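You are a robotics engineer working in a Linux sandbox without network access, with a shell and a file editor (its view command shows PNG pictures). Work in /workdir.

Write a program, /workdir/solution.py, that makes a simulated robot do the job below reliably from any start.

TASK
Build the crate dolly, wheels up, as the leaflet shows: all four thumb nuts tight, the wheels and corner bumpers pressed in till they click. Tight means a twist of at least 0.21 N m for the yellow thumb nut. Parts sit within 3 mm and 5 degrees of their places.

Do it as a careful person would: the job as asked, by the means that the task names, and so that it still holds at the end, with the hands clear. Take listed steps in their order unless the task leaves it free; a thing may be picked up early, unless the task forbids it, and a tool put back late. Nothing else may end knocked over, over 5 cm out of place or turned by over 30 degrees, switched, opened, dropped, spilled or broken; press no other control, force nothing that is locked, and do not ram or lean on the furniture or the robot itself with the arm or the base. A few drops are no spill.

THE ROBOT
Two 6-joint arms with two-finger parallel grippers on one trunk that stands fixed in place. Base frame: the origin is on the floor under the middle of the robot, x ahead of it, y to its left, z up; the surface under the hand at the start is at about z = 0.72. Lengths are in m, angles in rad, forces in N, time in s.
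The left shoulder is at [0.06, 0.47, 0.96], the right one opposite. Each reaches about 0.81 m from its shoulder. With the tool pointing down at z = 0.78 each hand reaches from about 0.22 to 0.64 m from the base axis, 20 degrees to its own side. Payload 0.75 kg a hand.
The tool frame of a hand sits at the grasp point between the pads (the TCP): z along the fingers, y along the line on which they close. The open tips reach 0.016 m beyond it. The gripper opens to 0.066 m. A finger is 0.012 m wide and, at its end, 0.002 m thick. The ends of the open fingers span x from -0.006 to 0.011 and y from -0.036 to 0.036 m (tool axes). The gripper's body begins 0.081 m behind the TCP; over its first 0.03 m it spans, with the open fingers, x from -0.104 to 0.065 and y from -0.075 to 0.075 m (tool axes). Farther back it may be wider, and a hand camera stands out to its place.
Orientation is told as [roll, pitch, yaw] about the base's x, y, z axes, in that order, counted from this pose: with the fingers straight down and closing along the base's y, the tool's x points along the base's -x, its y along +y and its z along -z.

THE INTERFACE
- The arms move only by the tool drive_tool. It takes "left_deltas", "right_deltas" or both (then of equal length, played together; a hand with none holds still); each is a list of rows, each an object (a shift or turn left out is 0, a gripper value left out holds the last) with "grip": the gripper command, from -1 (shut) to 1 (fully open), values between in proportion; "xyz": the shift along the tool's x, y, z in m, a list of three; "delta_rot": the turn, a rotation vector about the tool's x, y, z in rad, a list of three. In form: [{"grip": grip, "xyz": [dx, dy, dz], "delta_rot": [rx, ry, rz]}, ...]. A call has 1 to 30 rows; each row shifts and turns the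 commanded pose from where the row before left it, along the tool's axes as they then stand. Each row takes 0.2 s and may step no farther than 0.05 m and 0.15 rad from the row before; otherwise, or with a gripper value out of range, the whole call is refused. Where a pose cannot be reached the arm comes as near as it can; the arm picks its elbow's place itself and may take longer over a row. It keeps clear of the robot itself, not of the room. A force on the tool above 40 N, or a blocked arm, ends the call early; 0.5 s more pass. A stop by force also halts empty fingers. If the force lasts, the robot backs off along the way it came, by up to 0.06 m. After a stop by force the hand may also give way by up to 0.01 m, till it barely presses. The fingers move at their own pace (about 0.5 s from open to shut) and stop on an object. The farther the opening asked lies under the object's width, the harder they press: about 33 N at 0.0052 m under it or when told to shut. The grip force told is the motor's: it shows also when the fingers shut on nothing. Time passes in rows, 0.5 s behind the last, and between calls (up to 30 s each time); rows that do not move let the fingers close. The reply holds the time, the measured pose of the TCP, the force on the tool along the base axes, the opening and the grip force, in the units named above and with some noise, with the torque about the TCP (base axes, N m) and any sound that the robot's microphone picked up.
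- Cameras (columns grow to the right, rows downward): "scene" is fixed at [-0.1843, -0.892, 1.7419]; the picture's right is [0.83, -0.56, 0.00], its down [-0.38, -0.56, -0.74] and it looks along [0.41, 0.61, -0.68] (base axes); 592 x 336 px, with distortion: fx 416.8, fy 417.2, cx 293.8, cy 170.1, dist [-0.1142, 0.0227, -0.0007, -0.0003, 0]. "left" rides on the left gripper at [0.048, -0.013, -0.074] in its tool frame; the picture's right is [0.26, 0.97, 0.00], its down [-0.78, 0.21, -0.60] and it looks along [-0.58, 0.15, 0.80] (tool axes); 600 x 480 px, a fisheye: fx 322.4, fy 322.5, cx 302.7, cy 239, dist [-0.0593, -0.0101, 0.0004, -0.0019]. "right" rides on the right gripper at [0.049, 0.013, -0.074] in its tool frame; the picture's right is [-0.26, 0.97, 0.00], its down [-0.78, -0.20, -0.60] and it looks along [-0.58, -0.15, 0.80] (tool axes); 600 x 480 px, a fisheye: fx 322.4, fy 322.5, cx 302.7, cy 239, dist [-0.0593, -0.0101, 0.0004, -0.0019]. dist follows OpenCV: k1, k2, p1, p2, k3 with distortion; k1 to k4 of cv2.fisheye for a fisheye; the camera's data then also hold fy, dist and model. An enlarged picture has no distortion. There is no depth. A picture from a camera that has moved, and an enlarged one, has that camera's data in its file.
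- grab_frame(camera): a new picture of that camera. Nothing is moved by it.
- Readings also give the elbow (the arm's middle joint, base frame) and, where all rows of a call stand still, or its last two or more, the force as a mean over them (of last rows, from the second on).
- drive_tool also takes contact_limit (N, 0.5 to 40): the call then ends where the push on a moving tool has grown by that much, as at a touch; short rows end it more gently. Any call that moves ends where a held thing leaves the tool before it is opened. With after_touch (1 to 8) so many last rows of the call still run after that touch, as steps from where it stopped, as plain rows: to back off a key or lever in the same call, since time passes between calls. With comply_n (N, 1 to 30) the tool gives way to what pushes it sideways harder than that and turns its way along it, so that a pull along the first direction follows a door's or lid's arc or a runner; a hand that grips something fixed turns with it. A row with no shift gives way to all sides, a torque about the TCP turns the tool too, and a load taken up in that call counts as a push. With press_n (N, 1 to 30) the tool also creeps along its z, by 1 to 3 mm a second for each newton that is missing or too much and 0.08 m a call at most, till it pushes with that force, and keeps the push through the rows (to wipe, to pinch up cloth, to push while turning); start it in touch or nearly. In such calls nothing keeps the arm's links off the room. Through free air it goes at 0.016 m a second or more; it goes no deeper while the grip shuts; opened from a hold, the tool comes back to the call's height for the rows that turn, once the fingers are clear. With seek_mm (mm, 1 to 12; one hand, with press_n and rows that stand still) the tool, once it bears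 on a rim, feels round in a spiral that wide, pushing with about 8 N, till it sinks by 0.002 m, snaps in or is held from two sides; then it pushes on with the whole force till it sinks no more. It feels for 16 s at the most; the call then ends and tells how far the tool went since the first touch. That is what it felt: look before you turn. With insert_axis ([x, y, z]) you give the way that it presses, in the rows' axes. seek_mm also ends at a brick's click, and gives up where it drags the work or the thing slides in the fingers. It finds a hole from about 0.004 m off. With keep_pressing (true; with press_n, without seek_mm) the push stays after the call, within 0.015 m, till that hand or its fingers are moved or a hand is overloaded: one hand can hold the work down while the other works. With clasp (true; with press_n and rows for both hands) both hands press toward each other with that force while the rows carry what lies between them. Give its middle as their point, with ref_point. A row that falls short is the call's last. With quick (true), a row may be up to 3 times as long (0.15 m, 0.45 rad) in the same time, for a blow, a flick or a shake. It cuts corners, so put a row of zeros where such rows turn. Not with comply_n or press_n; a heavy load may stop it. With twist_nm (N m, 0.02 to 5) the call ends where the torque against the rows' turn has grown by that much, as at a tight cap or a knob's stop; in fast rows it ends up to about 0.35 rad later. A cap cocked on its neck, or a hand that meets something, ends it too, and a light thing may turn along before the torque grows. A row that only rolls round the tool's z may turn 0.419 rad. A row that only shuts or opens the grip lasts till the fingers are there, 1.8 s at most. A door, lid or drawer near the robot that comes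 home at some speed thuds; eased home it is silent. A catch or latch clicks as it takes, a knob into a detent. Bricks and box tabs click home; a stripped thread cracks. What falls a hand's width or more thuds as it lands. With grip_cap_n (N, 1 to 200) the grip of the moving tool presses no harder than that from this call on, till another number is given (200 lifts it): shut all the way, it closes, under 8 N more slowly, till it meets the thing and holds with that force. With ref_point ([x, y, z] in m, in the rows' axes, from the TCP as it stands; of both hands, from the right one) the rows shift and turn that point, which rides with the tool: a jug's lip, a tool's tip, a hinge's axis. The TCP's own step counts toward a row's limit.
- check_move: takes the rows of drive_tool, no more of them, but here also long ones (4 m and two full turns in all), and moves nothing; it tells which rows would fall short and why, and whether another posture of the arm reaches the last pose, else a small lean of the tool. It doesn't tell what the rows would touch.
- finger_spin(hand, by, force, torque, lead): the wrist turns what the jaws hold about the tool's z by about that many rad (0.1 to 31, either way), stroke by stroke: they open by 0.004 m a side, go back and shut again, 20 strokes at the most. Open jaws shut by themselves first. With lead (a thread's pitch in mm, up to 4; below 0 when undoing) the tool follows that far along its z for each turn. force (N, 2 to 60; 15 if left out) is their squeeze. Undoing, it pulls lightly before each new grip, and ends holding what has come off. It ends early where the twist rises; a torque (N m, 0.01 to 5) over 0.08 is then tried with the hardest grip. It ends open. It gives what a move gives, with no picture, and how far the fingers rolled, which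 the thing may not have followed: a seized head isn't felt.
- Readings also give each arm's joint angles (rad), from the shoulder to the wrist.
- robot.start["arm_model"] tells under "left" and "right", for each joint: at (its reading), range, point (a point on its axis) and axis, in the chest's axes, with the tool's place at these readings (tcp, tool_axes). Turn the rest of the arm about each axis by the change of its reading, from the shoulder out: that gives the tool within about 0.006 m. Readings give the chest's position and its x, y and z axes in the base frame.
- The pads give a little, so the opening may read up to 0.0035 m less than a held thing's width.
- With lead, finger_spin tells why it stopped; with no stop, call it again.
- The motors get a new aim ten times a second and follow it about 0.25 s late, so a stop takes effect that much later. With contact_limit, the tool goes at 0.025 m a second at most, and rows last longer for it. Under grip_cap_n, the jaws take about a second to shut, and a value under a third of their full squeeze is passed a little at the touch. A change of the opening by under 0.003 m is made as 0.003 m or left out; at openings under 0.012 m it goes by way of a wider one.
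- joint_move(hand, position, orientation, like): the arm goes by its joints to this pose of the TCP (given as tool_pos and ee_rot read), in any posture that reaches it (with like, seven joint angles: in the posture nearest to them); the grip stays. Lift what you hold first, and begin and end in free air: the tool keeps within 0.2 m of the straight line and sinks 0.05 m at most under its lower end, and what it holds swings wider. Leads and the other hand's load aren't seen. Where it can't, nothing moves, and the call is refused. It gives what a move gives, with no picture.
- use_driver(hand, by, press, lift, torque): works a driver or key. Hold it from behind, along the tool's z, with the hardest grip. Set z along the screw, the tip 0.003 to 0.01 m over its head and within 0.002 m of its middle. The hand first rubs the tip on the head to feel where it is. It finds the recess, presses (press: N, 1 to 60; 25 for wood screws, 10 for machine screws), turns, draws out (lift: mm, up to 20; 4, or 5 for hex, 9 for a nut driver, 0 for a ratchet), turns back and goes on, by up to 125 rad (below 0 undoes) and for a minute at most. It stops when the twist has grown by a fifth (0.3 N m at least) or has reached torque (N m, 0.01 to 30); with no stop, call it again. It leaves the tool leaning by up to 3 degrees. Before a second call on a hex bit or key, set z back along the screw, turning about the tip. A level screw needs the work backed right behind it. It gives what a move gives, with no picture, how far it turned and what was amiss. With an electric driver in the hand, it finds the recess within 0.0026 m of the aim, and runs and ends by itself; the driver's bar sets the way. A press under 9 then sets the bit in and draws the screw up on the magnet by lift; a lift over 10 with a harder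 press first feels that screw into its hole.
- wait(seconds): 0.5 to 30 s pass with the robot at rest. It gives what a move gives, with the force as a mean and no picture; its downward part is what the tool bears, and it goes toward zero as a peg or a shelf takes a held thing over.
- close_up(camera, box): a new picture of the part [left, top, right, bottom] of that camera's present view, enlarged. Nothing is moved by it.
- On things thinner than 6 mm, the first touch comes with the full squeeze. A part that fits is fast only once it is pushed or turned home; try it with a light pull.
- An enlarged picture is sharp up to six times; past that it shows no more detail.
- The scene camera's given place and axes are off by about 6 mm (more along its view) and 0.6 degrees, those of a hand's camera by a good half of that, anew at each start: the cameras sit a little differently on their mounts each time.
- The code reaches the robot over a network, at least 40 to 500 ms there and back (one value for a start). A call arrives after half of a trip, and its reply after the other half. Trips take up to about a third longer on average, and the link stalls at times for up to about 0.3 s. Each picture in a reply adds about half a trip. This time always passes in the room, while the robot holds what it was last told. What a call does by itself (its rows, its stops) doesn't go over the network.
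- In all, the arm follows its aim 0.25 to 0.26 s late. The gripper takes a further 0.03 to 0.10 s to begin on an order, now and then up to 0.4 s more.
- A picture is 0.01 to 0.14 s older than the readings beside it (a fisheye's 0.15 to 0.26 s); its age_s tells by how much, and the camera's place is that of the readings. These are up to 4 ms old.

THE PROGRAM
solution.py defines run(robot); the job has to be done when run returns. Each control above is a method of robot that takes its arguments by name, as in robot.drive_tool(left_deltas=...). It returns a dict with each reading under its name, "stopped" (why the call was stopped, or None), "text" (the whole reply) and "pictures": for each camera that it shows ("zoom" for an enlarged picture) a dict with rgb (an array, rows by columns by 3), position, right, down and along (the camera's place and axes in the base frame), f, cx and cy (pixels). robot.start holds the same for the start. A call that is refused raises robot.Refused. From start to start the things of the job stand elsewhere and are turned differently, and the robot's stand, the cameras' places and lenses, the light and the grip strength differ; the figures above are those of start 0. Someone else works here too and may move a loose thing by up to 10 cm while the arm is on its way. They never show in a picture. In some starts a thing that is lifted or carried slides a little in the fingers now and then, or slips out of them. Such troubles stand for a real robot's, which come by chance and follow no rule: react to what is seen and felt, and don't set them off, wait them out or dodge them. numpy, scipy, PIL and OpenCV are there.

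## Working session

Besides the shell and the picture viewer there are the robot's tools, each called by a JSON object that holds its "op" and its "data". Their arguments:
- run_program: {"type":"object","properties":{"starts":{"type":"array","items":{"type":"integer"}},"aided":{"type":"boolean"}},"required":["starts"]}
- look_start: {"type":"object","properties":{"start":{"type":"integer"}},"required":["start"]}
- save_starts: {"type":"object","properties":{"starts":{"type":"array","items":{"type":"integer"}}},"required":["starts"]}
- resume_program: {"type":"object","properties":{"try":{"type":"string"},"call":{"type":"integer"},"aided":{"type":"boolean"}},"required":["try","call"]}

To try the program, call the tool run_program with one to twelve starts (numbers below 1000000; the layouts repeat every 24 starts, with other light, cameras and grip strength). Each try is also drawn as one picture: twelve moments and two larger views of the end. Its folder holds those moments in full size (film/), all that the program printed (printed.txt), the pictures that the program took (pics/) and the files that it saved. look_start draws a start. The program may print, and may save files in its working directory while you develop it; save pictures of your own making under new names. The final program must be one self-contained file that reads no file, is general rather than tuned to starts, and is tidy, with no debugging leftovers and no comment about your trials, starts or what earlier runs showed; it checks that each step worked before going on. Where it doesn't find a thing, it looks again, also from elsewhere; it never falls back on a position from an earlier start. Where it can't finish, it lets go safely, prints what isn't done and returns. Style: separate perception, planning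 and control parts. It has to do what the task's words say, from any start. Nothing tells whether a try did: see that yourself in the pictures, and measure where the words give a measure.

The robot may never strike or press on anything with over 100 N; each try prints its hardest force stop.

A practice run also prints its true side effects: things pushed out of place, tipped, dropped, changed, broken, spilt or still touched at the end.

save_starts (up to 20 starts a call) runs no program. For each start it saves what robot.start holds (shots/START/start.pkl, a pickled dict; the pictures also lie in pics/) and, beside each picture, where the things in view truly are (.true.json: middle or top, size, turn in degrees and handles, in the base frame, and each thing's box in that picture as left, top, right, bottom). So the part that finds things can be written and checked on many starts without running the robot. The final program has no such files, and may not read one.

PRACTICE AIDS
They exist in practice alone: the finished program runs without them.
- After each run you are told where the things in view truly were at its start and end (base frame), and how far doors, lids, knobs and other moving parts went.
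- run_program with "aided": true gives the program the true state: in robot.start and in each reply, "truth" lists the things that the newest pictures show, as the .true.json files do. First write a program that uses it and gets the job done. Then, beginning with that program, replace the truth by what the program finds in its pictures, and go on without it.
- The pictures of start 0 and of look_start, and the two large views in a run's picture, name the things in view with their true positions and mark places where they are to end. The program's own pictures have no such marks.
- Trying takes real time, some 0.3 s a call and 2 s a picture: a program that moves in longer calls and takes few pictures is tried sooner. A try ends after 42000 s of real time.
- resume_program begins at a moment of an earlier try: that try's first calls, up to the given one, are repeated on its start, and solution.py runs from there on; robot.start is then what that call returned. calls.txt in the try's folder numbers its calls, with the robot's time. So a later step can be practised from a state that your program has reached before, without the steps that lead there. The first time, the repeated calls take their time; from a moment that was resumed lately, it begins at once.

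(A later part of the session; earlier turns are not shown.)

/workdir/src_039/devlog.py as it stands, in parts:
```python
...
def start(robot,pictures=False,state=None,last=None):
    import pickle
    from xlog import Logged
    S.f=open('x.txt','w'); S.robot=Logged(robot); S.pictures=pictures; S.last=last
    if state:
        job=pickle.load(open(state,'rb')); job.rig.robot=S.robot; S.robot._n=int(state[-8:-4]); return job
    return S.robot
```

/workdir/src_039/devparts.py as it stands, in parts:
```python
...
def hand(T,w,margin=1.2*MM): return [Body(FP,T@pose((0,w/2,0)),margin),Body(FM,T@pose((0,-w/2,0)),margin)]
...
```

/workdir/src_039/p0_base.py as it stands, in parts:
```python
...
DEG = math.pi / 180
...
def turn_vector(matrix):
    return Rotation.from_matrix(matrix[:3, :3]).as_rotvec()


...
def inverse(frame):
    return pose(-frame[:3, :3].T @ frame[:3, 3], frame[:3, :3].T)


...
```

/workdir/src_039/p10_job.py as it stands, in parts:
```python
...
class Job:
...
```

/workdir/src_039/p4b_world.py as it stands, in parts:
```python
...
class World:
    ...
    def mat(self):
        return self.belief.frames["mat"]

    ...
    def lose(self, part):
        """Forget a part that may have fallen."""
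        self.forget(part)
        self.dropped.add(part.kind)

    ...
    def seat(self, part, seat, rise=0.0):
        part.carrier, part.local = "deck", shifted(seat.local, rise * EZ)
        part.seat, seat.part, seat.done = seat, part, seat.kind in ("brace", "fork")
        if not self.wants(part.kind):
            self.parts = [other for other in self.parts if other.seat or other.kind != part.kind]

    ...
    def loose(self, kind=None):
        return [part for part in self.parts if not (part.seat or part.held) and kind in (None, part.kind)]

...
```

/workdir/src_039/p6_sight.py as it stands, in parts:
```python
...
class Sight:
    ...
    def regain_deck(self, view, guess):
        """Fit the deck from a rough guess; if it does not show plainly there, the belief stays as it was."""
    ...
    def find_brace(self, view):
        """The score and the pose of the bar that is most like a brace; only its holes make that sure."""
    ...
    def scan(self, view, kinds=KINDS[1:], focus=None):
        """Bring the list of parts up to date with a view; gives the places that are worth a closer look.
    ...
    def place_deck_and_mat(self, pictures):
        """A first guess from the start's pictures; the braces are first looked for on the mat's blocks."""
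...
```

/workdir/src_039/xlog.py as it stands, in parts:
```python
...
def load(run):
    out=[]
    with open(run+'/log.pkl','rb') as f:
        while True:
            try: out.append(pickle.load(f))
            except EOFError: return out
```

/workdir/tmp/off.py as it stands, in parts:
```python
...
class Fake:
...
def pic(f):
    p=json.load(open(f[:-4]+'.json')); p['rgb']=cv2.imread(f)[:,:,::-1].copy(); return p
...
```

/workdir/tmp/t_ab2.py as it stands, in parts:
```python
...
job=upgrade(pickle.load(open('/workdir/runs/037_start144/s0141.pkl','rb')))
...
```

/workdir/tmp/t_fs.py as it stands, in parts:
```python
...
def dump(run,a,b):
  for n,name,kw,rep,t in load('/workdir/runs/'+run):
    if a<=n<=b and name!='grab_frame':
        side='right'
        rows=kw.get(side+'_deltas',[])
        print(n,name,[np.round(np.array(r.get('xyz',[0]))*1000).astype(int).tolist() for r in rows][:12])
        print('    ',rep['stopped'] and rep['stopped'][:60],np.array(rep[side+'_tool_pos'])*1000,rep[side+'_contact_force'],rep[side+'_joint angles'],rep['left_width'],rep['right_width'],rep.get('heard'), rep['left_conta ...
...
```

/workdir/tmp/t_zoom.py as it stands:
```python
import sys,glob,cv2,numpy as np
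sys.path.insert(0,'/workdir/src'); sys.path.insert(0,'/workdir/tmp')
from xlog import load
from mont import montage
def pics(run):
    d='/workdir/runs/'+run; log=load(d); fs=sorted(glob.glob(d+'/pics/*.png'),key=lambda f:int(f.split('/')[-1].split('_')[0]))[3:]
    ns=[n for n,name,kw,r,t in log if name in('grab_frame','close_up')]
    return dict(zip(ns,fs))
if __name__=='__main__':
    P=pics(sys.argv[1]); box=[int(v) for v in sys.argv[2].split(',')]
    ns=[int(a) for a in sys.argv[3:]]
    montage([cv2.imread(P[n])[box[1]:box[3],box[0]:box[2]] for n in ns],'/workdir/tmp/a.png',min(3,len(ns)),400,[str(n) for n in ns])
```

View /workdir/tmp/a.png

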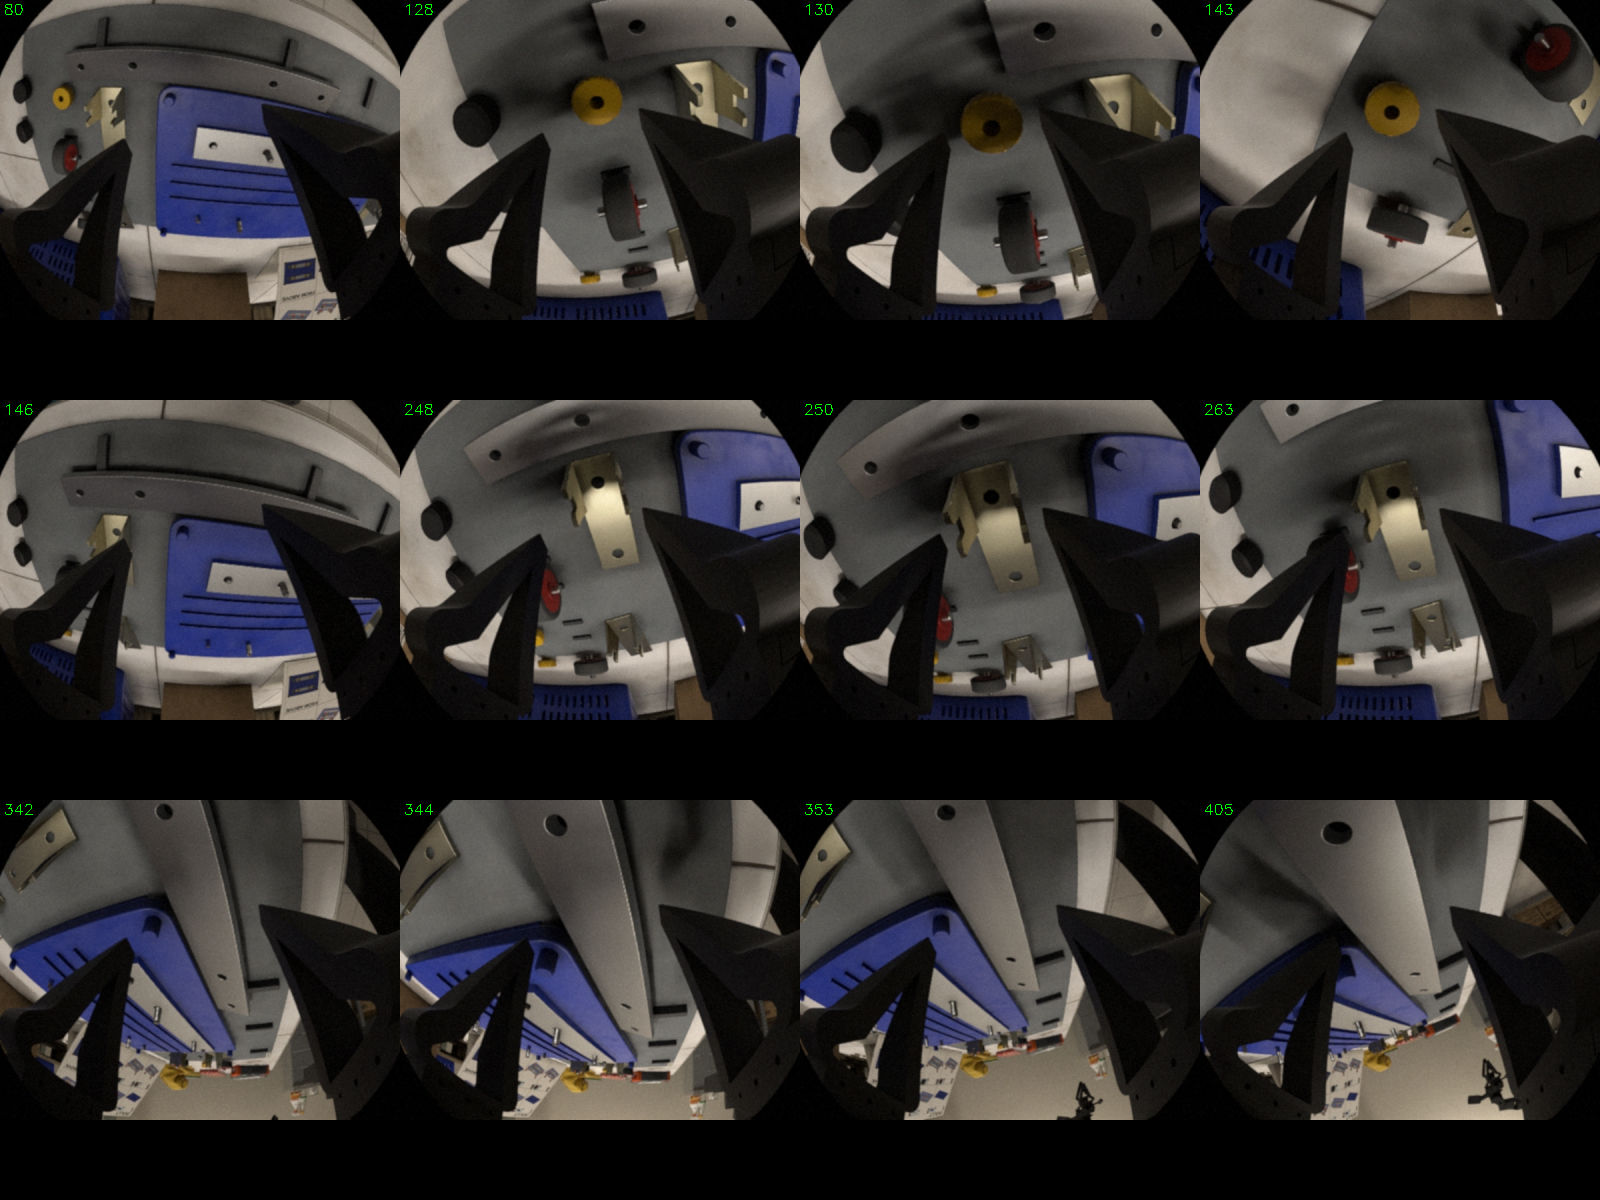

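```bash
cd /workdir; sed -n 1,110p src/p1b_kit.py | cut -c1-170
```

```text
from p0_base import *
from p1_shape import *
from p2_kin import *
from functools import cache
# ======================================================================
# The kit and the hand: shapes and sizes
# ======================================================================

TABLE_TOP = 0.720
MAT_THICKNESS, DECK_THICKNESS, SLAB = 6 * MM, 16 * MM, 10 * MM
MAT_TOP = TABLE_TOP + MAT_THICKNESS
ROW, STUD, PIN = 66 * MM, 72 * MM, 135 * MM
PEG_X, PEG_Y = 112 * MM, 187 * MM
DECK_HALF = np.array([125, 200]) * MM
STUD_HEIGHT, PEG_HEIGHT = 26 * MM, 12.8 * MM
BRACE_HALF = np.array([19.9, 155]) * MM
BRACE_THICKNESS, PLATE_THICKNESS = 8 * MM, 3 * MM
WHEEL_RADIUS, AXLE_REACH, AXLE_HEIGHT = 25 * MM, 19 * MM, 33.5 * MM
NUT_HEIGHT, BUMPER_HEIGHT = 16 * MM, 21 * MM
TIP = 15.7 * MM
TIP_MIDDLE = 5 * MM
PADS = np.array([TIP_MIDDLE, 0, 9 * MM])
FULL_WIDTH = 66 * MM
TRUNK_FRONT, TRUNK_TOP = 0.177, 0.842
CORNERS = [(sx, sy) for sx in (1, -1) for sy in (1, -1)]
Z_TO_X = np.array([[0.0, 0, 1], [1, 0, 0], [0, 1, 0]])


def millimetres(values):
    return np.array(values, float) * MM


def deck_shape():
    """Origin in the middle of the face that carries the studs; y along the rows."""
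    shape = Shape("blue", step=1.5 * MM)
    shape.loft([rounded_rectangle(*(DECK_HALF - inset), 16 * MM - inset, z)
                for inset, z in ((0, -SLAB), (0, -0.8 * MM), (0.8 * MM, 0))], ())
    on_corner = (np.abs(shape.edges[:, :2]) > DECK_HALF - 16 * MM).all(1)
    shape.edges = shape.edges[on_corner | (shape.edges[:, 2] > -0.99 * SLAB)]
    for half in DECK_HALF - 16 * MM * np.eye(2):
        lips = Shape("blue", step=1.5 * MM)
        lips.box(np.r_[-half, -DECK_THICKNESS], np.r_[half, -SLAB])
        shape.edges = np.vstack([shape.edges, lips.edges[lips.edges[:, 2] < -1.01 * SLAB]])
        shape.solids += lips.solids
    shape.colour, shape.weight = None, 0.12
    for x in (-28, 0, 28):
        shape.box(millimetres((x - 0.6, -180, 0)), millimetres((x + 0.6, 180, 4)))
    shape.step, shape.weight = 0.7 * MM, 2.0
    for sx, sy in CORNERS:
        for x, y, radius, height, chamfer in ((ROW, STUD, 3.8 * MM, STUD_HEIGHT, 0.7 * MM),
                                              (ROW, PIN, 3.75 * MM, 12.4 * MM, 1.05 * MM),
                                              (PEG_X, PEG_Y, 5.7 * MM, PEG_HEIGHT, 1.2 * MM)):
            shape.lathe([(radius, 0), (radius, height - chamfer), (radius - chamfer, height)],
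                        (2,), pose((sx * x, sy * y, 0)))
    return shape


def fixtures_shape():
    """The blocks for the braces and the chocks for the wheels, from the middle of the mat's top."""
    shape = Shape("dark", weight=0.5)
    for middle, half, height in FIXTURES:
        shape.box(np.r_[middle - half, 0], np.r_[middle + half, height])
    return shape


def mat_shape():
    shape = fixtures_shape()
    shape.step, shape.weight = 2 * MM, 0.6
    shape.box(np.r_[-MAT_HALF, -MAT_THICKNESS], np.r_[MAT_HALF, 0])
    return shape


def brace_shape():
    """Origin in the middle of the underside; y along it."""
    shape = Shape()
    shape.box(np.r_[-BRACE_HALF, 0], np.r_[BRACE_HALF, BRACE_THICKNESS])
    shape.edges[:, 17] += 1.5 * (np.abs(shape.edges[:, 1]) > 154.9 * MM)
    shape.colour, shape.weight = "dark", 3.0
    for y in (-PIN, -STUD, STUD, PIN):
        shape.mark(4.2 * MM, pose((0, y, BRACE_THICKNESS)))
    return shape


def fork_shape():
    """Origin under the hole between the cheeks; the tail points along -y."""
    shape = Shape()
    for y in (0, STUD - PIN):
        shape.mark(4.7 * MM, pose((0, y, PLATE_THICKNESS)))
    shape.colour = "brass"
    shape.box(millimetres((-16.3, -76.8, 0)), millimetres((16.3, 19.6, 3)))
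    half = millimetres([(19.6, 3), (13.2, 30.5), (11.8, 42), (6.2, 42), (4.2, 39.5), (4.2, 30.5)])
    for x in millimetres((-16.3, 13.5)):
        shape.prism([*half, *(half[::-1] * (-1, 1))], 0, 2.8 * MM, pose((x, 0, 0), Z_TO_X), solid=False)
        for piece in (half[1:], half[1:] * (-1, 1), [*half[:2], *(half[:2] * (-1, 1))]):
            shape.solids.append(Solid([(x + t, y, z) for y, z in piece for t in (0, 2.8 * MM)]))
    return shape


def nut_shape():
    """Origin in the middle of the underside."""
    shape = Shape("yellow")
    shape.lathe(millimetres([(14.7, 6), (14.7, 15.4), (14.2, 16)]), (0,))
    shape.colour = None
    shape.mark(4.4 * MM, pose((0, 0, NUT_HEIGHT)))
    shape.mark(4.4 * MM, pose(axes=DOWN))
    shape.weight = 0.5
    shape.lathe(millimetres([(8, 0), (8, 6)]), (0,))
    return shape
```

```bash
cd /workdir; cat src/devtail.py; cat tmp/t_drop.py; cat build.py; ls tmp/*.py | tr '\n' ' '
```

```text
# development logging
import pickle, sys, time, types
np.set_printoptions(precision=1, suppress=True, linewidth=220)
LOG = {}


def note(*a):
    print(LOG["robot"]._n, *['%.2f' % x if isinstance(x, (float, np.floating)) else x for x in a], file=LOG["f"], flush=True)


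def show(view, tag, bodies, others=()):
    LOG["k"] = LOG.get("k", 0) + 1
    image = cv2.resize(view.rgb[:, :, ::-1], None, fx=2, fy=2)
    for x, y in Outline(view, bodies, others).pixels:
        cv2.circle(image, (int(2 * x + 1), int(2 * y + 1)), 1, (0, 255, 0), -1)
    cv2.imwrite('o%04d_%s%d.jpg' % (LOG["robot"]._n, tag, LOG["k"] % 10), image, [cv2.IMWRITE_JPEG_QUALITY, 70])


def checkpoint(job):
    robot, job.rig.robot = job.rig.robot, None
    with open('s%04d.pkl' % robot._n, 'wb') as f:
        pickle.dump(job, f)
    job.rig.robot = robot
    note('CHECKPOINT t=%.0f cpu=%.0f' % (robot._time, time.process_time()))
    if len(job.troubles) >= 12 or time.time() - robot._t > 6800:
        raise SystemExit


class Logged:
    def __init__(s, robot):
        s._r, s.start, s.Refused, s._f = robot, robot.start, robot.Refused, open('log.pkl', 'wb')
        s._n, s._time, s._t = 0, 0, time.time()
        s._dump('start', {}, robot.start)

    def _dump(s, name, kw, r):
        r = dict(r)
        r['pictures'] = {c: {a: b for a, b in p.items() if a != 'rgb'} for c, p in r.get('pictures', {}).items()}
        pickle.dump((s._n, name, kw, r, time.time() - s._t), s._f)
        s._f.flush()

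    def __getattr__(s, name):
        def call(**kw):
            if time.time() - s._t > 7500:
                raise SystemExit('wall time')
            r = getattr(s._r, name)(**kw)
            s._n, s._time = s._n + 1, r.get('time', s._time)
            s._dump(name, kw, r)
            return r
        return call


def run(robot):
    module = sys.modules['p10_job'] = types.ModuleType('p10_job')
    for name, thing in list(globals().items()):
        if isinstance(thing, type) and thing.__module__ == Job.__module__ and thing is not Job:
            thing.__module__ = 'p10_job'
            setattr(module, name, thing)
    Job.__module__, module.Job = 'p10_job', Job
    LOG.update(f=open('x.txt', 'w'), robot=Logged(robot))
    try:
        run_job(LOG["robot"])
    except SystemExit:
        print('stopped early')
"""planner on random fallen poses (geometry only, no robot)"""
import sys; sys.path.insert(0,'/workdir/src')
from t_plan import *
import copy
from scipy.optimize import minimize
np.set_printoptions(precision=0,suppress=True,linewidth=200)
COM=dict(MIDDLES); COM['fork']=millimetres((0,-15,10)); COM['nut']=millimetres((0,0,9.8))
def dense(kind):
    P=PART_POINTS[kind]
    if kind=='brace': P=np.vstack([P,millimetres([(x,y,z) for x in(-10,0,10) for y in range(-150,151,5) for z in(0,8)])])
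    if kind=='fork': P=np.vstack([P,millimetres([(x,y,0) for x in(-10,-5,0,5,10) for y in range(-75,20,5)])])
    return P
def settle(w,p,F,rng,steps=500):
    R=Relief(w,[p]); P=dense(p.kind)-COM[p.kind]; F=F@pose(COM[p.kind])
    def h(Fs): Fs[...,2,3]-=R.gaps(Fs,P,Relief.TIGHT); return Fs[...,2,3]
    h(F)
    for k in range(60):
        s=1 if k<35 else .2
        Fs=np.array([twisted(F,np.r_[rng.normal(0,1.2*MM*s,3),rng.normal(0,.04*s,3)],F[:3,3]) for _ in range(40)])
        z=h(Fs)
        if z.min()<F[2,3]-1e-5: F=Fs[z.argmin()]
    return F@pose(-COM[p.kind])
def apply(rig,w,P,st,rng):
    if isinstance(st,Shift): rig.belief.frames['deck']=w.mat@resting_deck(st.station); return "<<%d,%d>>"%tuple(np.round(np.array(st.station)*1000))
    if isinstance(st,Fasten): st.seat.done=True; return 'f'
    if isinstance(st,Nudge):
        p=st.part; F=w.frame(p); d=(F@st.end)[:3,3]-(F@st.start)[:3,3]; P.nudges+=1
        F=twisted(F,np.r_[unit(d)*18*MM,np.cross(EZ,unit(d))*(1.0 if p.kind=='fork' and F[2,2]<.5 else .1)],carry(F,COM[p.kind]))
        w.put(p,settle(w,p,F,rng)); return 'NUDGE%s>t%.0f'%(p.kind[:2],angle_between(w.frame(p)[:3,2],EZ)/DEG)
    h,p=st.hand,st.part
    if st.seat: w.seat(p,st.seat); return '%s%s%s'%(h.side[0].upper(),p.kind[:2],'!%.0f'%st.cost if st.cost>6 else '')
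    w.put(p,w.carrier_frame(st.spot.carrier)@st.spot.local,st.spot.carrier); p.regrips+=1
    return '%s%s@%s%s'%(h.side[0].upper(),p.kind[:2],st.spot.carrier[0],'!%.0f'%st.cost if st.cost>6 else '')
def finish(rig,w,P,rng,until):
    out=[]
    for n in range(80):
        if not w.stages() or until(): return True,out
        st=P.next_step(w.stages())
        if st: out.append(apply(rig,w,P,st,rng)); P.impasses*=not getattr(st,'seat',None)
        elif P.impasses<7: P.relent(); out.append('|')
        else: return False,out
    return False,out
def sim(lay,seed):
    rng=np.random.default_rng(seed*100+lay); rig,w=setup(lay); P=Planner(rig.hands,w)
    if any(w.missing(k)>0 for k in KINDS): return
    while w.stages():
        st=P.next_step(w.stages())
        if st is None: print(lay,'plain stuck'); return
        if isinstance(st,Carry) and rng.random()<.5:
            r2,w2,P2,p=copy.deepcopy((rig,w,P,st.part)); a=w2.frame(p); b=w.deck@st.seat.local if st.seat else w.carrier_frame(st.spot.carrier)@st.spot.local
            s=rng.choice([0,rng.random(),rng.random(),1]); F=blend(a,b,s) if p.kind!='brace' else shifted(a,s*(b-a)[:3,3])
            F=twisted(F,np.r_[rng.normal(0,.015,3),rng.normal(0,.1 if p.kind=='brace' else .7,3)],F[:3,3])
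            w2.put(p,settle(w2,p,F,rng)); t=time.time(); F=w2.frame(p); loc=p.local.copy(); car=p.carrier
            saved=pickle.dumps((r2.belief,w2,p))
            ok,out=finish(r2,w2,P2,rng,lambda:p.seat is not None)
            print('OK ' if ok else 'BAD',lay,p.kind,car,loc[:3,3]*1000,'tilt %.0f'%(angle_between(F[:3,2],EZ)/DEG),'%.0fs'%(time.time()-t),' '.join(o for o in out if o!='f'),flush=True)
            if not ok: open('bad_%d_%d_%s_%d.pkl'%(lay,seed,p.kind,abs(loc[1,3]*1000)),'wb').write(saved)
        apply(rig,w,P,st,rng)
if __name__=='__main__':
    for a in sys.argv[2:]: sim(int(a),int(sys.argv[1]))
"""build.py dev|final : put src/p*.py together into solution.py"""
import re,sys
ORDER='p0_base p1_shape p2_kin p1b_kit p3_view p4_belief p4b_world p6_sight p7_room p8_plan p5_hand p9_work p10_job'.split()
dev=sys.argv[1]=='dev'
out=[]
for name in ORDER:
    lines=[]
    for line in open('/workdir/src/%s.py'%name).read().split('\n'):
        if re.match(r'from (p\d\w*|devlog|collections|contextlib|functools) import',line): continue
        if line.endswith('#D') and not dev: continue
        if line.lstrip().startswith('#R '):
            if dev: continue
            line=line.replace('#R ','')
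        lines.append(line)
    out.append('\n'.join(lines).strip('\n'))
text='\n\n\n'.join(out)+'\n'
text=text.replace('import math\n','import math\nfrom collections import Counter, namedtuple\nfrom contextlib import contextmanager, suppress\nfrom functools import cache\n',1)
text=re.sub(r'\n{4,}','\n\n\n',text)
if dev:
    text=text.replace('\ndef run(robot):','\ndef run_job(robot):')+open('/workdir/src/devtail.py').read()
open(sys.argv[2] if len(sys.argv)>2 else '/workdir/solution.py','w').write(text)
print(len(text.split('\n')),'lines')
tmp/brass.py tmp/c1.py tmp/c2.py tmp/c3.py tmp/c4.py tmp/calls.py tmp/col.py tmp/cols.py tmp/e1.py tmp/e2.py tmp/e3.py tmp/e4.py tmp/e5.py tmp/e6.py tmp/e7.py tmp/ed.py tmp/f1.py tmp/f2.py tmp/f3.py tmp/f4.py tmp/final.py tmp/final_check.py tmp/finddeck.py tmp/fp.py tmp/g1.py tmp/g2.py tmp/g3.py tmp/g4.py tmp/g5.py tmp/g6.py tmp/g7.py tmp/g8.py tmp/h1.py tmp/jd.py tmp/jd10.py tmp/jd11.py tmp/jd12.py tmp/jd13.py tmp/jd2.py tmp/jd3.py tmp/jd4.py tmp/jd5.py tmp/jd6.py tmp/jd7.py tmp/jd8.py tmp/jd9.py tmp/js.py tmp/js2.py tmp/l1.py tmp/l2.py tmp/lint.py tmp/mk_lay.py tmp/mont.py tmp/off.py tmp/ortho.py tmp/p1.py tmp/plan_view.py tmp/plot.py tmp/t_a.py tmp/t_ab.py tmp/t_ab2.py tmp/t_ab3.py tmp/t_anchor.py tmp/t_b.py tmp/t_b2.py tmp/t_bend.py tmp/t_bias.py tmp/t_bias2.py tmp/t_bias_steps.py tmp/t_body.py tmp/t_br.py tmp/t_br2.py tmp/t_bundle.py tmp/t_bv.py tmp/t_bw.py tmp/t_c.py tmp/t_cal.py tmp/t_cal2.py tmp/t_cal3.py tmp/t_cal4.py tmp/t_cast.py tmp/t_ck.py tmp/t_cmd.py tmp/t_d.py tmp/t_dbg.py tmp/t_deck.py tmp/t_drop.py tmp/t_e.py tmp/t_fake.py tmp/t_fake_retry.py tmp/t_fb.py tmp/t_fs.py tmp/t_gs.py tmp/t_gs2.py tmp/t_h23.py tmp/t_h23b.py tmp/t_heard.py tmp/t_held.py tmp/t_held2.py tmp/t_held3.py tmp/t_home.py tmp/t_i.py tmp/t_ins.py tmp/t_lag.py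 tmp/t_lag2.py tmp/t_lag3.py tmp/t_lens.py tmp/t_load.py tmp/t_nuts.py tmp/t_o.py tmp/t_o2.py tmp/t_ov.py tmp/t_peg.py tmp/t_pk.py tmp/t_plan.py tmp/t_plan2.py tmp/t_pr.py tmp/t_raw.py tmp/t_reg.py tmp/t_s2.py tmp/t_scan.py tmp/t_seek.py tmp/t_sm.py tmp/t_snap.py tmp/t_sq.py tmp/t_stuck.py tmp/t_sup.py tmp/t_survey.py tmp/t_survey2.py tmp/t_trunk.py tmp/t_tw.py tmp/t_v.py tmp/t_wb.py tmp/t_wb2.py tmp/t_why.py tmp/t_why2.py tmp/t_x.py tmp/t_y.py tmp/t_zoom.py tmp/truth.py 
```

```bash
cd /workdir; grep -n -A3 "^BLOCK_X\|^DECK_HOME\|^FIXTURES\|^MAT_HALF\|^CHOCKS\|^PART_POINTS\|^BROAD_FACES\|^MIDDLES" src/p1b_kit.py | cut -c1-170 | uniq; sed -n 1,32p tmp/t_plan.py | cut -c1-220; cat tmp/off.py | cut -c1-220; cat runs/039_start176/pics/000_right.json
```

```text
177:MAT_HALF = np.array([172, 420]) * MM
178:DECK_HOME = pose((40 * MM, 0, DECK_THICKNESS))
179:BLOCK_X, BLOCK_HALF, BLOCK_HEIGHT = -135 * MM, millimetres((23, 4.8)), 10 * MM
180-BLOCK_YS, BRACE_HOME = millimetres((-270, -70, 70, 270)), 172 * MM
181:CHOCKS = millimetres([(x, y) for x in (15, 105) for y in (-328, 328)])
182:FIXTURES = ([(np.array([BLOCK_X, y]), BLOCK_HALF, BLOCK_HEIGHT) for y in BLOCK_YS]
183-            + [(middle + (x, 0), millimetres((2.9, 11.8)), 4 * MM)
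184-               for middle in CHOCKS for x in millimetres((-16.5, 16.5))])
185-SHAPES = {"deck": deck_shape(), "mat": mat_shape(), "fixtures": fixtures_shape(), "brace": brace_shape(),
--
187:MIDDLES = {kind: (shape.edges[:, :3].min(0) + shape.edges[:, :3].max(0)) / 2 for kind, shape in SHAPES.items()}
188:BROAD_FACES = {"brace": millimetres([(x, y, 0) for x in (-7, 7) for y in range(-150, 151, 10)])}
189:PART_POINTS = {kind: np.vstack([sparse(shape.edges[:, :3], 5 * MM), *BROAD_FACES.get(kind, ())])
190-               for kind, shape in SHAPES.items()}
191-CORES = {"brace": millimetres([(0, y, 4) for y in range(-140, 141, 20)]),
192-         "fork": millimetres([(0, y, 1.5) for y in range(-65, 11, 15)] + [(x, 0, 17) for x in (-15, 15)]),
import sys; sys.path.insert(0,'/workdir/src')
import pickle,time,types
from p6_sight import *
from p8_plan import *
OFF={0:(0,0),2:(0,0),9:(0,0),11:(0,0),17:(0,0),1:(0,-.05),4:(0,.05),20:(0,.05),13:(0,-.1),3:(.05,.05),7:(.05,.05),12:(.05,.05),15:(.05,.05),16:(.05,.05),21:(.05,0),23:(.05,0),8:(.05,-.05),22:(.05,-.05),6:(.05,-.1),5:(.1,
def setup(lay,off=None):
    rig=Rig(types.SimpleNamespace(start=pickle.load(open('/workdir/shots/0/start.pkl','rb')))); w=World(rig.belief); Sight(rig,w); o=OFF[lay] if off is None else off
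    M=pose((.441+o[0],-.03+o[1],.726)); rig.belief.frames['mat']=M; rig.belief.frames['deck']=M@DECK_HOME
    _,parts=pickle.load(open(f'/workdir/tmp/layout{lay}.pkl','rb'))
    for y in (-.172,.172): w.parts.append(Part('brace','mat',pose((BLOCK_X,y,BLOCK_HEIGHT)),.8))
    for k,F in parts:
        if k=='brace' or (k!='wheel' and F[2,2]<.7) or F[0,3]+.441+OFF[lay][0]<.243: continue
        w.parts.append(Part(k,'mat',F,.8))
    return rig,w
def lean(T): return math.degrees(math.acos(-T[2,2]))
def sim(lay,off=None):
    rig,w=setup(lay,off); P=Planner(rig.hands,w); out=[]; t=time.time(); at={s:tool_pose(0,0,(.3,.5*g,.95)) for s,g in (('left',1),('right',-1))}
    out.append(str([len(w.loose(k)) for k in KINDS])); rises=[]
    def go(h,T):
        r=route(h,at[h.side],T,Relief(w)); at[h.side]=T
        if r is None: out.append('NOROUTE')
        elif h.load: rises.append(max(x[2,3] for x in r))
    for n in range(70):
        stages=w.stages()
        if not stages: break
        if not w.loose(stages[0][0].kind) and not any(s.part for s in stages[0]):
            out.append('MISSING '+stages[0][0].kind)
            for s in stages[0]: s.done=True
            continue
        st=P.next_step(stages)
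        if st is None:
            out.append('STUCK '+stages[0][0].kind+str([s.name for s in stages[0]])+str([(p.local[:3,3]*1000).round() for p in w.loose(stages[0][0].kind)]))
import sys,glob,pickle,json,time
sys.path.insert(0,'/workdir/src'); sys.path.insert(0,'/workdir/tmp')
from p10_job import *
import devlog
from xlog import load
from dev import overlay
from mont import montage
from t_zoom import pics
from t_h23 import clean
cv2.setNumThreads(1)
class Fake:
    def grab_frame(s,camera): return {'pictures':{camera:s.pic}}
def pic(f):
    p=json.load(open(f[:-4]+'.json')); p['rgb']=cv2.imread(f)[:,:,::-1].copy(); return p
def talk(on=True): devlog.S.f=sys.stdout if on else None
def upgrade(job):
    for p in job.world.parts: p.__dict__.setdefault('tumbled',False); p.__dict__.setdefault('jaws',.066); p.__dict__.setdefault('absences',0)
    job.world.__dict__.setdefault('dropped',set()); job.world.__dict__.setdefault('absent',[]); job.rig.__dict__.setdefault('clicked',False)
    job.planner.__dict__.setdefault('impasses',round(job.planner.__dict__.pop('slack',0)*1000)); job.planner.__dict__.setdefault('may_improvise',False)
    for h in job.rig.hands.values():
        if not hasattr(h,"drift"): h.drift=np.zeros(3); h.trim=np.zeros((2,6))
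    job.sight.__dict__.setdefault("gains",{c:np.ones(3) for c in ("left","right","scene")})
    return job
def views(run,first,last,look=True):
    d='/workdir/runs/'+run; P=pics(run) if glob.glob(d+'/pics/*') else {}
    cks=[int(f[-8:-4]) for f in glob.glob(d+'/s[0-9]*.pkl')]
    k=max(c for c in cks if c<first); job=upgrade(pickle.load(open(d+'/s%04d.pkl'%k,'rb'))); job.rig.robot=r=Fake()
    for n,name,kw,rep,t in load(d):
        if k<n<=last:
            if name=='grab_frame':
                if kw['camera']=='scene': continue
                r.pic=pic(P[n]) if P else dict(rep['pictures'][kw['camera']],rgb=clean(d,n))
                if r.pic['rgb'] is None: continue
                v=job.sight.look(job.rig.hands[kw['camera']])
                if n>=first: yield n,job,v
            elif 'left_width' in rep: job.rig.read(rep)
def at(run,call):
    return list(views(run,call,call))[-1][1:]
def over(view,kind,frame): return overlay(view,[Body(SHAPES[kind],frame)],())
def tilt(f): return angle_between(f[:3,2],EZ)/DEG
{"position": [0.3666, -0.3585, 1.1125], "right": [0.2546, 0.967, -0.0093], "down": [0.7845, -0.2009, 0.5868], "along": [0.5655, -0.1567, -0.8097], "f": 322.4, "cx": 302.7, "cy": 239.0, "fy": 322.5, "dist": [-0.0593, -0.0101, 0.0004, -0.0019], "model": "fisheye", "age_s": 0.226}
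```

{"op": "save_starts", "data": {"starts": [171,176]}}

```text
shots/171: start.pkl, pics/000_scene.true.json, pics/000_right.true.json, pics/000_left.true.json
shots/176: start.pkl, pics/000_scene.true.json, pics/000_right.true.json, pics/000_left.true.json
```

```bash
cd /workdir/tmp; mkdir -p keep; for s in 171 176; do cp -r ../runs/039_start$s keep/; done; du -sh keep; df -h . | tail -1
cat > t_fin.py <<'E'
"""rebuild a job from the pictures of a final-build run"""
from off import *
import types
def fpics(s):
    d='/workdir/tmp/keep/039_start%d'%s
    fs=sorted(glob.glob(d+'/pics/*.png'),key=lambda f:int(f.split('/')[-1].split('_')[0]))[3:]
    ns=[int(l.split()[0]) for l in open(d+'/calls.txt') if 'grab_frame' in l]
    return dict(zip(ns,fs))
def look(job,f):
    job.rig.robot.pic=pic(f); h=job.rig.hands['left' if 'left' in f else 'right']; h.width=.0659
    return job.sight.look(h)
def fresh(s):
    r=Fake(); r.start=pickle.load(open('/workdir/shots/%d/start.pkl'%s,'rb')); job=Job(r); P=fpics(s)
    job.sight.place_deck_and_mat(r.start['pictures'])
    for n in P:
        if n<=36: job.sight.scan(look(job,P[n]))
    w=job.world; b=w.loose('brace'); w.seat(b[0],w.seats[1]); w.lose(b[1])
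    return job,P
if __name__=='__main__':
    np.set_printoptions(precision=0,suppress=True,linewidth=200)
    s=int(sys.argv[1]); job,P=fresh(s); w=job.world
    pickle.dump(job,open('job%d.pkl'%s,'wb'))
    print('mat',w.mat[:3,3]*1000)
    for n in P:
        if any(int(a.split('-')[0])<=n<=int(a.split('-')[1]) for a in sys.argv[2:]):
            v=look(job,P[n])
            if not v.shows_deck and n in(216,236): job.sight.regain_deck(v,w.deck)
            sc,F=job.sight.find_brace(v); L=inverse(w.mat)@F
            print(n,v.hand.side[0],(inverse(w.mat)@v.frame)[:2,3]*1000,int(v.shows_deck),int(v.shows_mat),'%.2f'%sc,L[:3,3]*1000,turn_vector(L)/DEG,np.array(job.planner.station)*1000,flush=True)
E
(python3 t_fin.py 176 81-89 236-277 > f176.txt 2>&1 &  python3 t_fin.py 171 80-96 > f171.txt 2>&1; wait); cat f176.txt f171.txt
```

```text
235M	keep
/dev/vda        252G   15G   67G  18% /
mat [492. -81. 726.]
81 l [-143.  122.] 1 1 0.15 [145. -17.  19.] [ 0. 31.  0.] [40. -0.]
83 l [-118.  145.] 1 1 0.15 [166.  26.   5.] [ 0. 34.  0.] [40. -0.]
85 l [-82. 161.] 1 1 0.09 [173.  38.  12.] [-0.  9. -0.] [40. -0.]
87 l [-34. 146.] 1 1 0.17 [236. 352. -12.] [-0. 36.  3.] [40. -0.]
89 l [-235.  136.] 1 1 0.68 [-88. 121.  15.] [  0. -36.   1.] [40. -0.]
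236 r [ -58. -141.] 0 1 0.08 [226. -66. -20.] [-13.   5. 175.] [ 44. -42.]
238 r [-243. -131.] 1 1 0.18 [-193. -207.   -3.] [ 0. 10.  0.] [ 45. -43.]
240 r [-247. -313.] 1 1 0.17 [-193. -249.   -4.] [0. 8. 0.] [ 45. -43.]
242 r [-247. -483.] 0 1 0.14 [-188. -460.  -16.] [-3.  6. -1.] [ 45. -43.]
244 r [ -41. -491.] 0 1 0.17 [ 274. -562.   10.] [ 48.  -1. 171.] [ 45. -43.]
246 r [ -61. -307.] 1 1 0.24 [  76. -381.   -7.] [ 11. -11.  91.] [ 44. -43.]
248 r [  89. -306.] 1 1 0.10 [ 192. -250.    4.] [  3. -19.   1.] [ 44. -43.]
250 r [  61. -490.] 0 1 0.14 [ 282. -522.   16.] [ 42.  -1. 172.] [ 44. -43.]
253 l [-94. 162.] 1 1 0.48 [-100.  124.    6.] [ 0. 17. -0.] [ 44. -43.]
255 l [-242.  140.] 1 1 0.19 [-196.  199.    1.] [ 37.   1. 176.] [ 45. -43.]
257 l [-245.  331.] 1 1 0.16 [-193.  262.   -0.] [ 16.  10. 178.] [ 44. -43.]
259 l [-249.  505.] 0 1 0.16 [-206.  408.   34.] [ 2. 26.  1.] [ 44. -43.]
261 l [-45. 504.] 0 1 0.06 [ 53. 445.  -2.] [ 1.  0. 90.] [ 44. -43.]
263 l [-63. 320.] 1 1 0.20 [242. 236. -15.] [-0. 36.  0.] [ 44. -43.]
265 l [ 50. 325.] 1 1 0.12 [108. 418.  -3.] [-11.   1. 169.] [ 44. -43.]
267 l [ 60. 507.] 0 1 0.08 [170. 449.   1.] [  9. -13.  95.] [ 44. -43.]
269 l [-166.  157.] 1 1 0.21 [-193.   25.  -25.] [-1.  0.  0.] [ 45. -43.]
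271 l [-235.  136.] 1 1 0.17 [-193.  176.   -3.] [ 18.   1. 179.] [ 45. -43.]
273 l [-260.   66.] 1 1 0.21 [-197.   94.    7.] [ 0. 17.  0.] [ 45. -43.]
275 l [-114.  105.] 1 1 0.32 [-97. -17.  12.] [-46.  -2. 172.] [ 45. -43.]
277 l [-83. 162.] 1 1 0.07 [ 81. 176.   2.] [ 4.  7. 88.] [ 45. -43.]
mat [492.  20. 726.]
80 r [-149. -165.] 1 1 0.28 [191. -89. -11.] [ 50.   1. 170.] [40.  0.]
82 r [ -89. -127.] 1 1 0.35 [-106. -156.    6.] [-0. 19. -0.] [40.  0.]
84 r [-169. -184.] 1 1 0.14 [151. -85.  14.] [ 1. 26.  3.] [40. -0.]
86 r [ -59. -148.] 1 1 0.51 [-26.  -0.  16.] [ -2.   0. 180.] [40. -0.]
88 r [-242. -138.] 1 1 0.32 [-29.  -0.  21.] [-30.   4. 176.] [40. -0.]
90 r [-245. -327.] 1 1 0.17 [-192. -225.  -12.] [-1. 14. -0.] [40.  0.]
92 r [-247. -499.] 0 1 0.23 [-192. -563.   -5.] [ 0. -7.  0.] [40.  0.]
94 r [ -42. -499.] 0 1 0.19 [ 272. -602.   15.] [ 1. 24. -0.] [40.  0.]
96 r [ -62. -315.] 1 1 0.18 [-26.  -2.  19.] [ 1. -1.  0.] [40.  0.]
```

```bash
cd /workdir; grep -n "def \|^class " src/p3_view.py src/p0_base.py src/p1_shape.py | cut -c1-150 | awk -F: '{print $3}' | tr '\n' ';' ; echo; sed -n '/^class View/,/^class Outline/p' src/p3_view.py; cat tmp/ed.py
```

```text
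def edge_strength(gradient);def tones(rgb);def white_balance(picture);class View;    def __init__(self, picture, gains=(1, 1, 1));    def eye(self);    def project(self, points);    def _fisheye(self, angle);    def _radial(self, flat);    def contains(self, pixels, border=3);    def sees(self, points, bodies=());    def sample(self, image, pixels);    def cached(self, key, make);    def chroma(self);    def colour(self, name);        def make();    def edge_maps(self, blur);        def sharp();        def make();class Outline;    def __init__(self, view, bodies, others=(), spacing=4.0);    def __len__(self);    def thin_out(self, count, random);    def flow(self, pivot);    def colour_steps(self, pixels, gap);    def scores(self, shifts, blur);    def edges_found(self, reach);class Fit;    def __init__(self, pivot, twist);    def motion(self);    def vagueness(self, way);    def disregard(self, way);def moved_bodies(bodies, motion);def search_motion(view, bodies, others, pivot, spread, keep=3);    def score(guesses, blur);    def distinct(guesses, scores, apart, count);def refine_motion(view, bodies, others, pivot, spread, twist, widths=(4.0, 2.0, 1.0));def fit_bodies(view, bodies, pivot, spread, others=(), search=True);def unit(v);def distance(a, b);def turn(vector);def turn_vector(matrix);def pose(position=(0, 0, 0), axes=None);def inverse(frame);def carry(frame, points);def shifted(frame, shift);def twisted(frame, twist, pivot=None);def twist_between(start, end);def blend(start, end, share);def line(start, end, step, turn_step=0.1);def angle_between(a, b);def turn_onto(a, b);def wrapped(angle, period=2 * math.pi);def ramp(value, low, high);class Solid;    def __init__(self, corners);    def hides(self, eye, points, margin);    def distance(self, points);class Shape;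    def __init__(self, colour=None, step=1.0 * MM, weight=1.0);    def counts(self, lengths);    def add_edges(self, start, end, face_a, face_b, sharp, outward=None);    def loft(self, rings, sharp_rings, sharp_sides=False, solid=True);    def lathe(self, profile, sharp_rings, frame=np.eye(4), solid=True);    def prism(self, outline, low, high, frame=np.eye(4), solid=True);    def box(self, low, high);    def mark(self, radius, frame);    def outline(self, eye);def circle(radius, height, count=48);def rounded_rectangle(half_x, half_y, radius, height);class Body;    def __init__(self, shape, frame, margin=-0.3 * MM, weight=1.0);    def hides(self, eye, points);    def distance(self, points);
class View:
    """One picture with its lens and the pose of its camera."""

    BINS = 8

    def __init__(self, picture, gains=(1, 1, 1)):
        self.rgb, self.gains = np.asarray(picture["rgb"]), np.float32(gains)
        self.height, self.width = self.rgb.shape[:2]
        self.model = picture.get("model") if picture.get("dist") is not None else None
        self.dist = picture.get("dist")
        self.focal = np.array([picture["f"], picture.get("fy", picture["f"])], float)
        self.centre = np.array([picture["cx"], picture["cy"]], float)
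        axes = np.array([picture["right"], picture["down"], picture["along"]], float).T
        self.frame = pose(picture["position"], Rotation.from_matrix(axes).as_matrix())
        self.blockers = []
        self.tone = tones(self.rgb)
        self._cache = {}

    @property
    def eye(self):
        return self.frame[:3, 3]

    def project(self, points):
        local = (np.asarray(points, float) - self.eye) @ self.frame[:3, :3]
        if self.model == "fisheye":
            off_axis = np.maximum(np.hypot(local[..., 0], local[..., 1]), 1e-9)
            angle = np.minimum(np.arctan2(off_axis, local[..., 2]), 1.5)
            flat = local[..., :2] * (self._fisheye(angle) / off_axis)[..., None]
        else:
            flat = local[..., :2] / np.maximum(local[..., 2:], 1e-4)
            if self.model:
                flat = self._radial(flat)
        return flat * self.focal + self.centre

    def _fisheye(self, angle):
        k1, k2, k3, k4 = self.dist
        square = angle * angle
        return angle * (1 + square * (k1 + square * (k2 + square * (k3 + square * k4))))

    def _radial(self, flat):
        k1, k2, p1, p2, k3 = self.dist
        x, y = flat[..., 0], flat[..., 1]
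        square = np.minimum(x * x + y * y, 1.5)
        gain = 1 + square * (k1 + square * (k2 + square * k3))
        return np.stack([x * gain + 2 * p1 * x * y + p2 * (square + 2 * x * x),
                         y * gain + 2 * p2 * x * y + p1 * (square + 2 * y * y)], -1)

    def contains(self, pixels, border=3):
        inside = ((pixels[..., 0] > border) & (pixels[..., 0] < self.width - 1 - border)
                  & (pixels[..., 1] > border) & (pixels[..., 1] < self.height - 1 - border))
        if self.model == "fisheye":
            inside &= np.linalg.norm(pixels - self.centre, axis=-1) < 0.49 * self.width
        return inside

    def sees(self, points, bodies=()):
        seen = self.contains(self.project(points))
        for body in (*self.blockers, *bodies):
            if seen.any():
                seen[seen] = ~body.hides(self.eye, points[seen])
        return seen

    def sample(self, image, pixels):
        """The image's values at a table of pixels."""
        return cv2.remap(image, np.asarray(pixels, np.float32), None, cv2.INTER_LINEAR,
                         borderMode=cv2.BORDER_REPLICATE)

    def cached(self, key, make):
        if key not in self._cache:
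            self._cache[key] = make()
        return self._cache[key]

    def chroma(self):
        """Yellowness and redness without the picture's cast; a clipped channel counts as the lightest."""
        balanced, clipped = self.rgb * self.gains, self.rgb >= CLIPPED
        red, green, blue = cv2.split(tones(np.where(clipped, balanced.max(2, keepdims=True), balanced)))
        yellowness, redness = (red + green) / 2 - blue, red - green
        grey = (np.abs(yellowness) < 0.15) & (np.abs(redness) < 0.15) & (green > 4.5) & ~clipped.any(2)
        if grey.sum() > 2000:
            yellowness -= np.median(yellowness[grey][::7])
            redness -= np.median(redness[grey][::7])
        return yellowness, redness

    def colour(self, name):
        """A picture that steps by about 1 between a thing of this colour and what is round it."""
        def make():
            if name in ("light", "dark"):
                return self.tone.mean(2) * (3.0 if name == "light" else -3.0)
            yellowness, redness = self.cached("chroma", self.chroma)
            if name == "blue":
                return ramp(-yellowness, 0.12, 0.38)
            if name == "red":
                return ramp(redness, 0.25, 0.5)
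            if name == "yellow":
                return ramp(yellowness, 0.35, 0.65) * ramp(redness, 0.55, 0.4)
            return (ramp(yellowness, 0.07, 0.15) * ramp(yellowness, 0.65, 0.5) * ramp(redness, 0.2, 0.1)
                    * ramp(self.tone[..., 1], 3.9, 4.2))
        return self.cached(name, make)

    def edge_maps(self, blur):
        """How near each pixel is to an edge, for each direction of its normal; coarser with more blur."""
        def sharp():
            dx = cv2.Sobel(self.tone, cv2.CV_32F, 1, 0, scale=1 / 8)
            dy = cv2.Sobel(self.tone, cv2.CV_32F, 0, 1, scale=1 / 8)
            xx, xy, yy = (cv2.transform(product, np.full((1, 3), 1 / 3)) for product in (dx * dx, dx * dy, dy * dy))
            spread = np.hypot(xx - yy, 2 * xy) + 1e-12
            size = np.sqrt(spread)
            strength = edge_strength(size) * (size > 0.75 * cv2.dilate(size, np.ones((3, 3), np.uint8)))
            cosine, sine = (xx - yy) / spread, 2 * xy / spread
            return [(255 * strength * np.clip(2 * math.cos(a) * cosine + 2 * math.sin(a) * sine - 1, 0, 1))
                    .astype(np.uint8) for a in np.arange(self.BINS) * 2 * math.pi / self.BINS]

        def make():
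            step = max(1, blur // 4)
            box = np.ones((2 * (blur // 2) + 1,) * 2, np.uint8)
            maps = np.array([cv2.GaussianBlur(cv2.dilate(m, box)[::step, ::step], (0, 0), 0.6 * blur / step)
                             for m in self.cached("edges", sharp)])
            maps[:, [0, -1], :] = maps[:, :, [0, -1]] = 0
            return maps
        return self.cached(("edges", blur), make)


class Outline:
def sub(path, old, new):
    path='/workdir/src/'+path
    s=open(path).read()
    assert s.count(old)==1, (path, old, s.count(old))
    open(path,'w').write(s.replace(old,new))
def between(path, a, b, new):
    path='/workdir/src/'+path
    s=open(path).read()
    assert s.count(a)==1, (path, a, s.count(a))
    i=s.index(a); j=s.index(b,i+1) if b else len(s)
    open(path,'w').write(s[:i]+new+s[j:])
```

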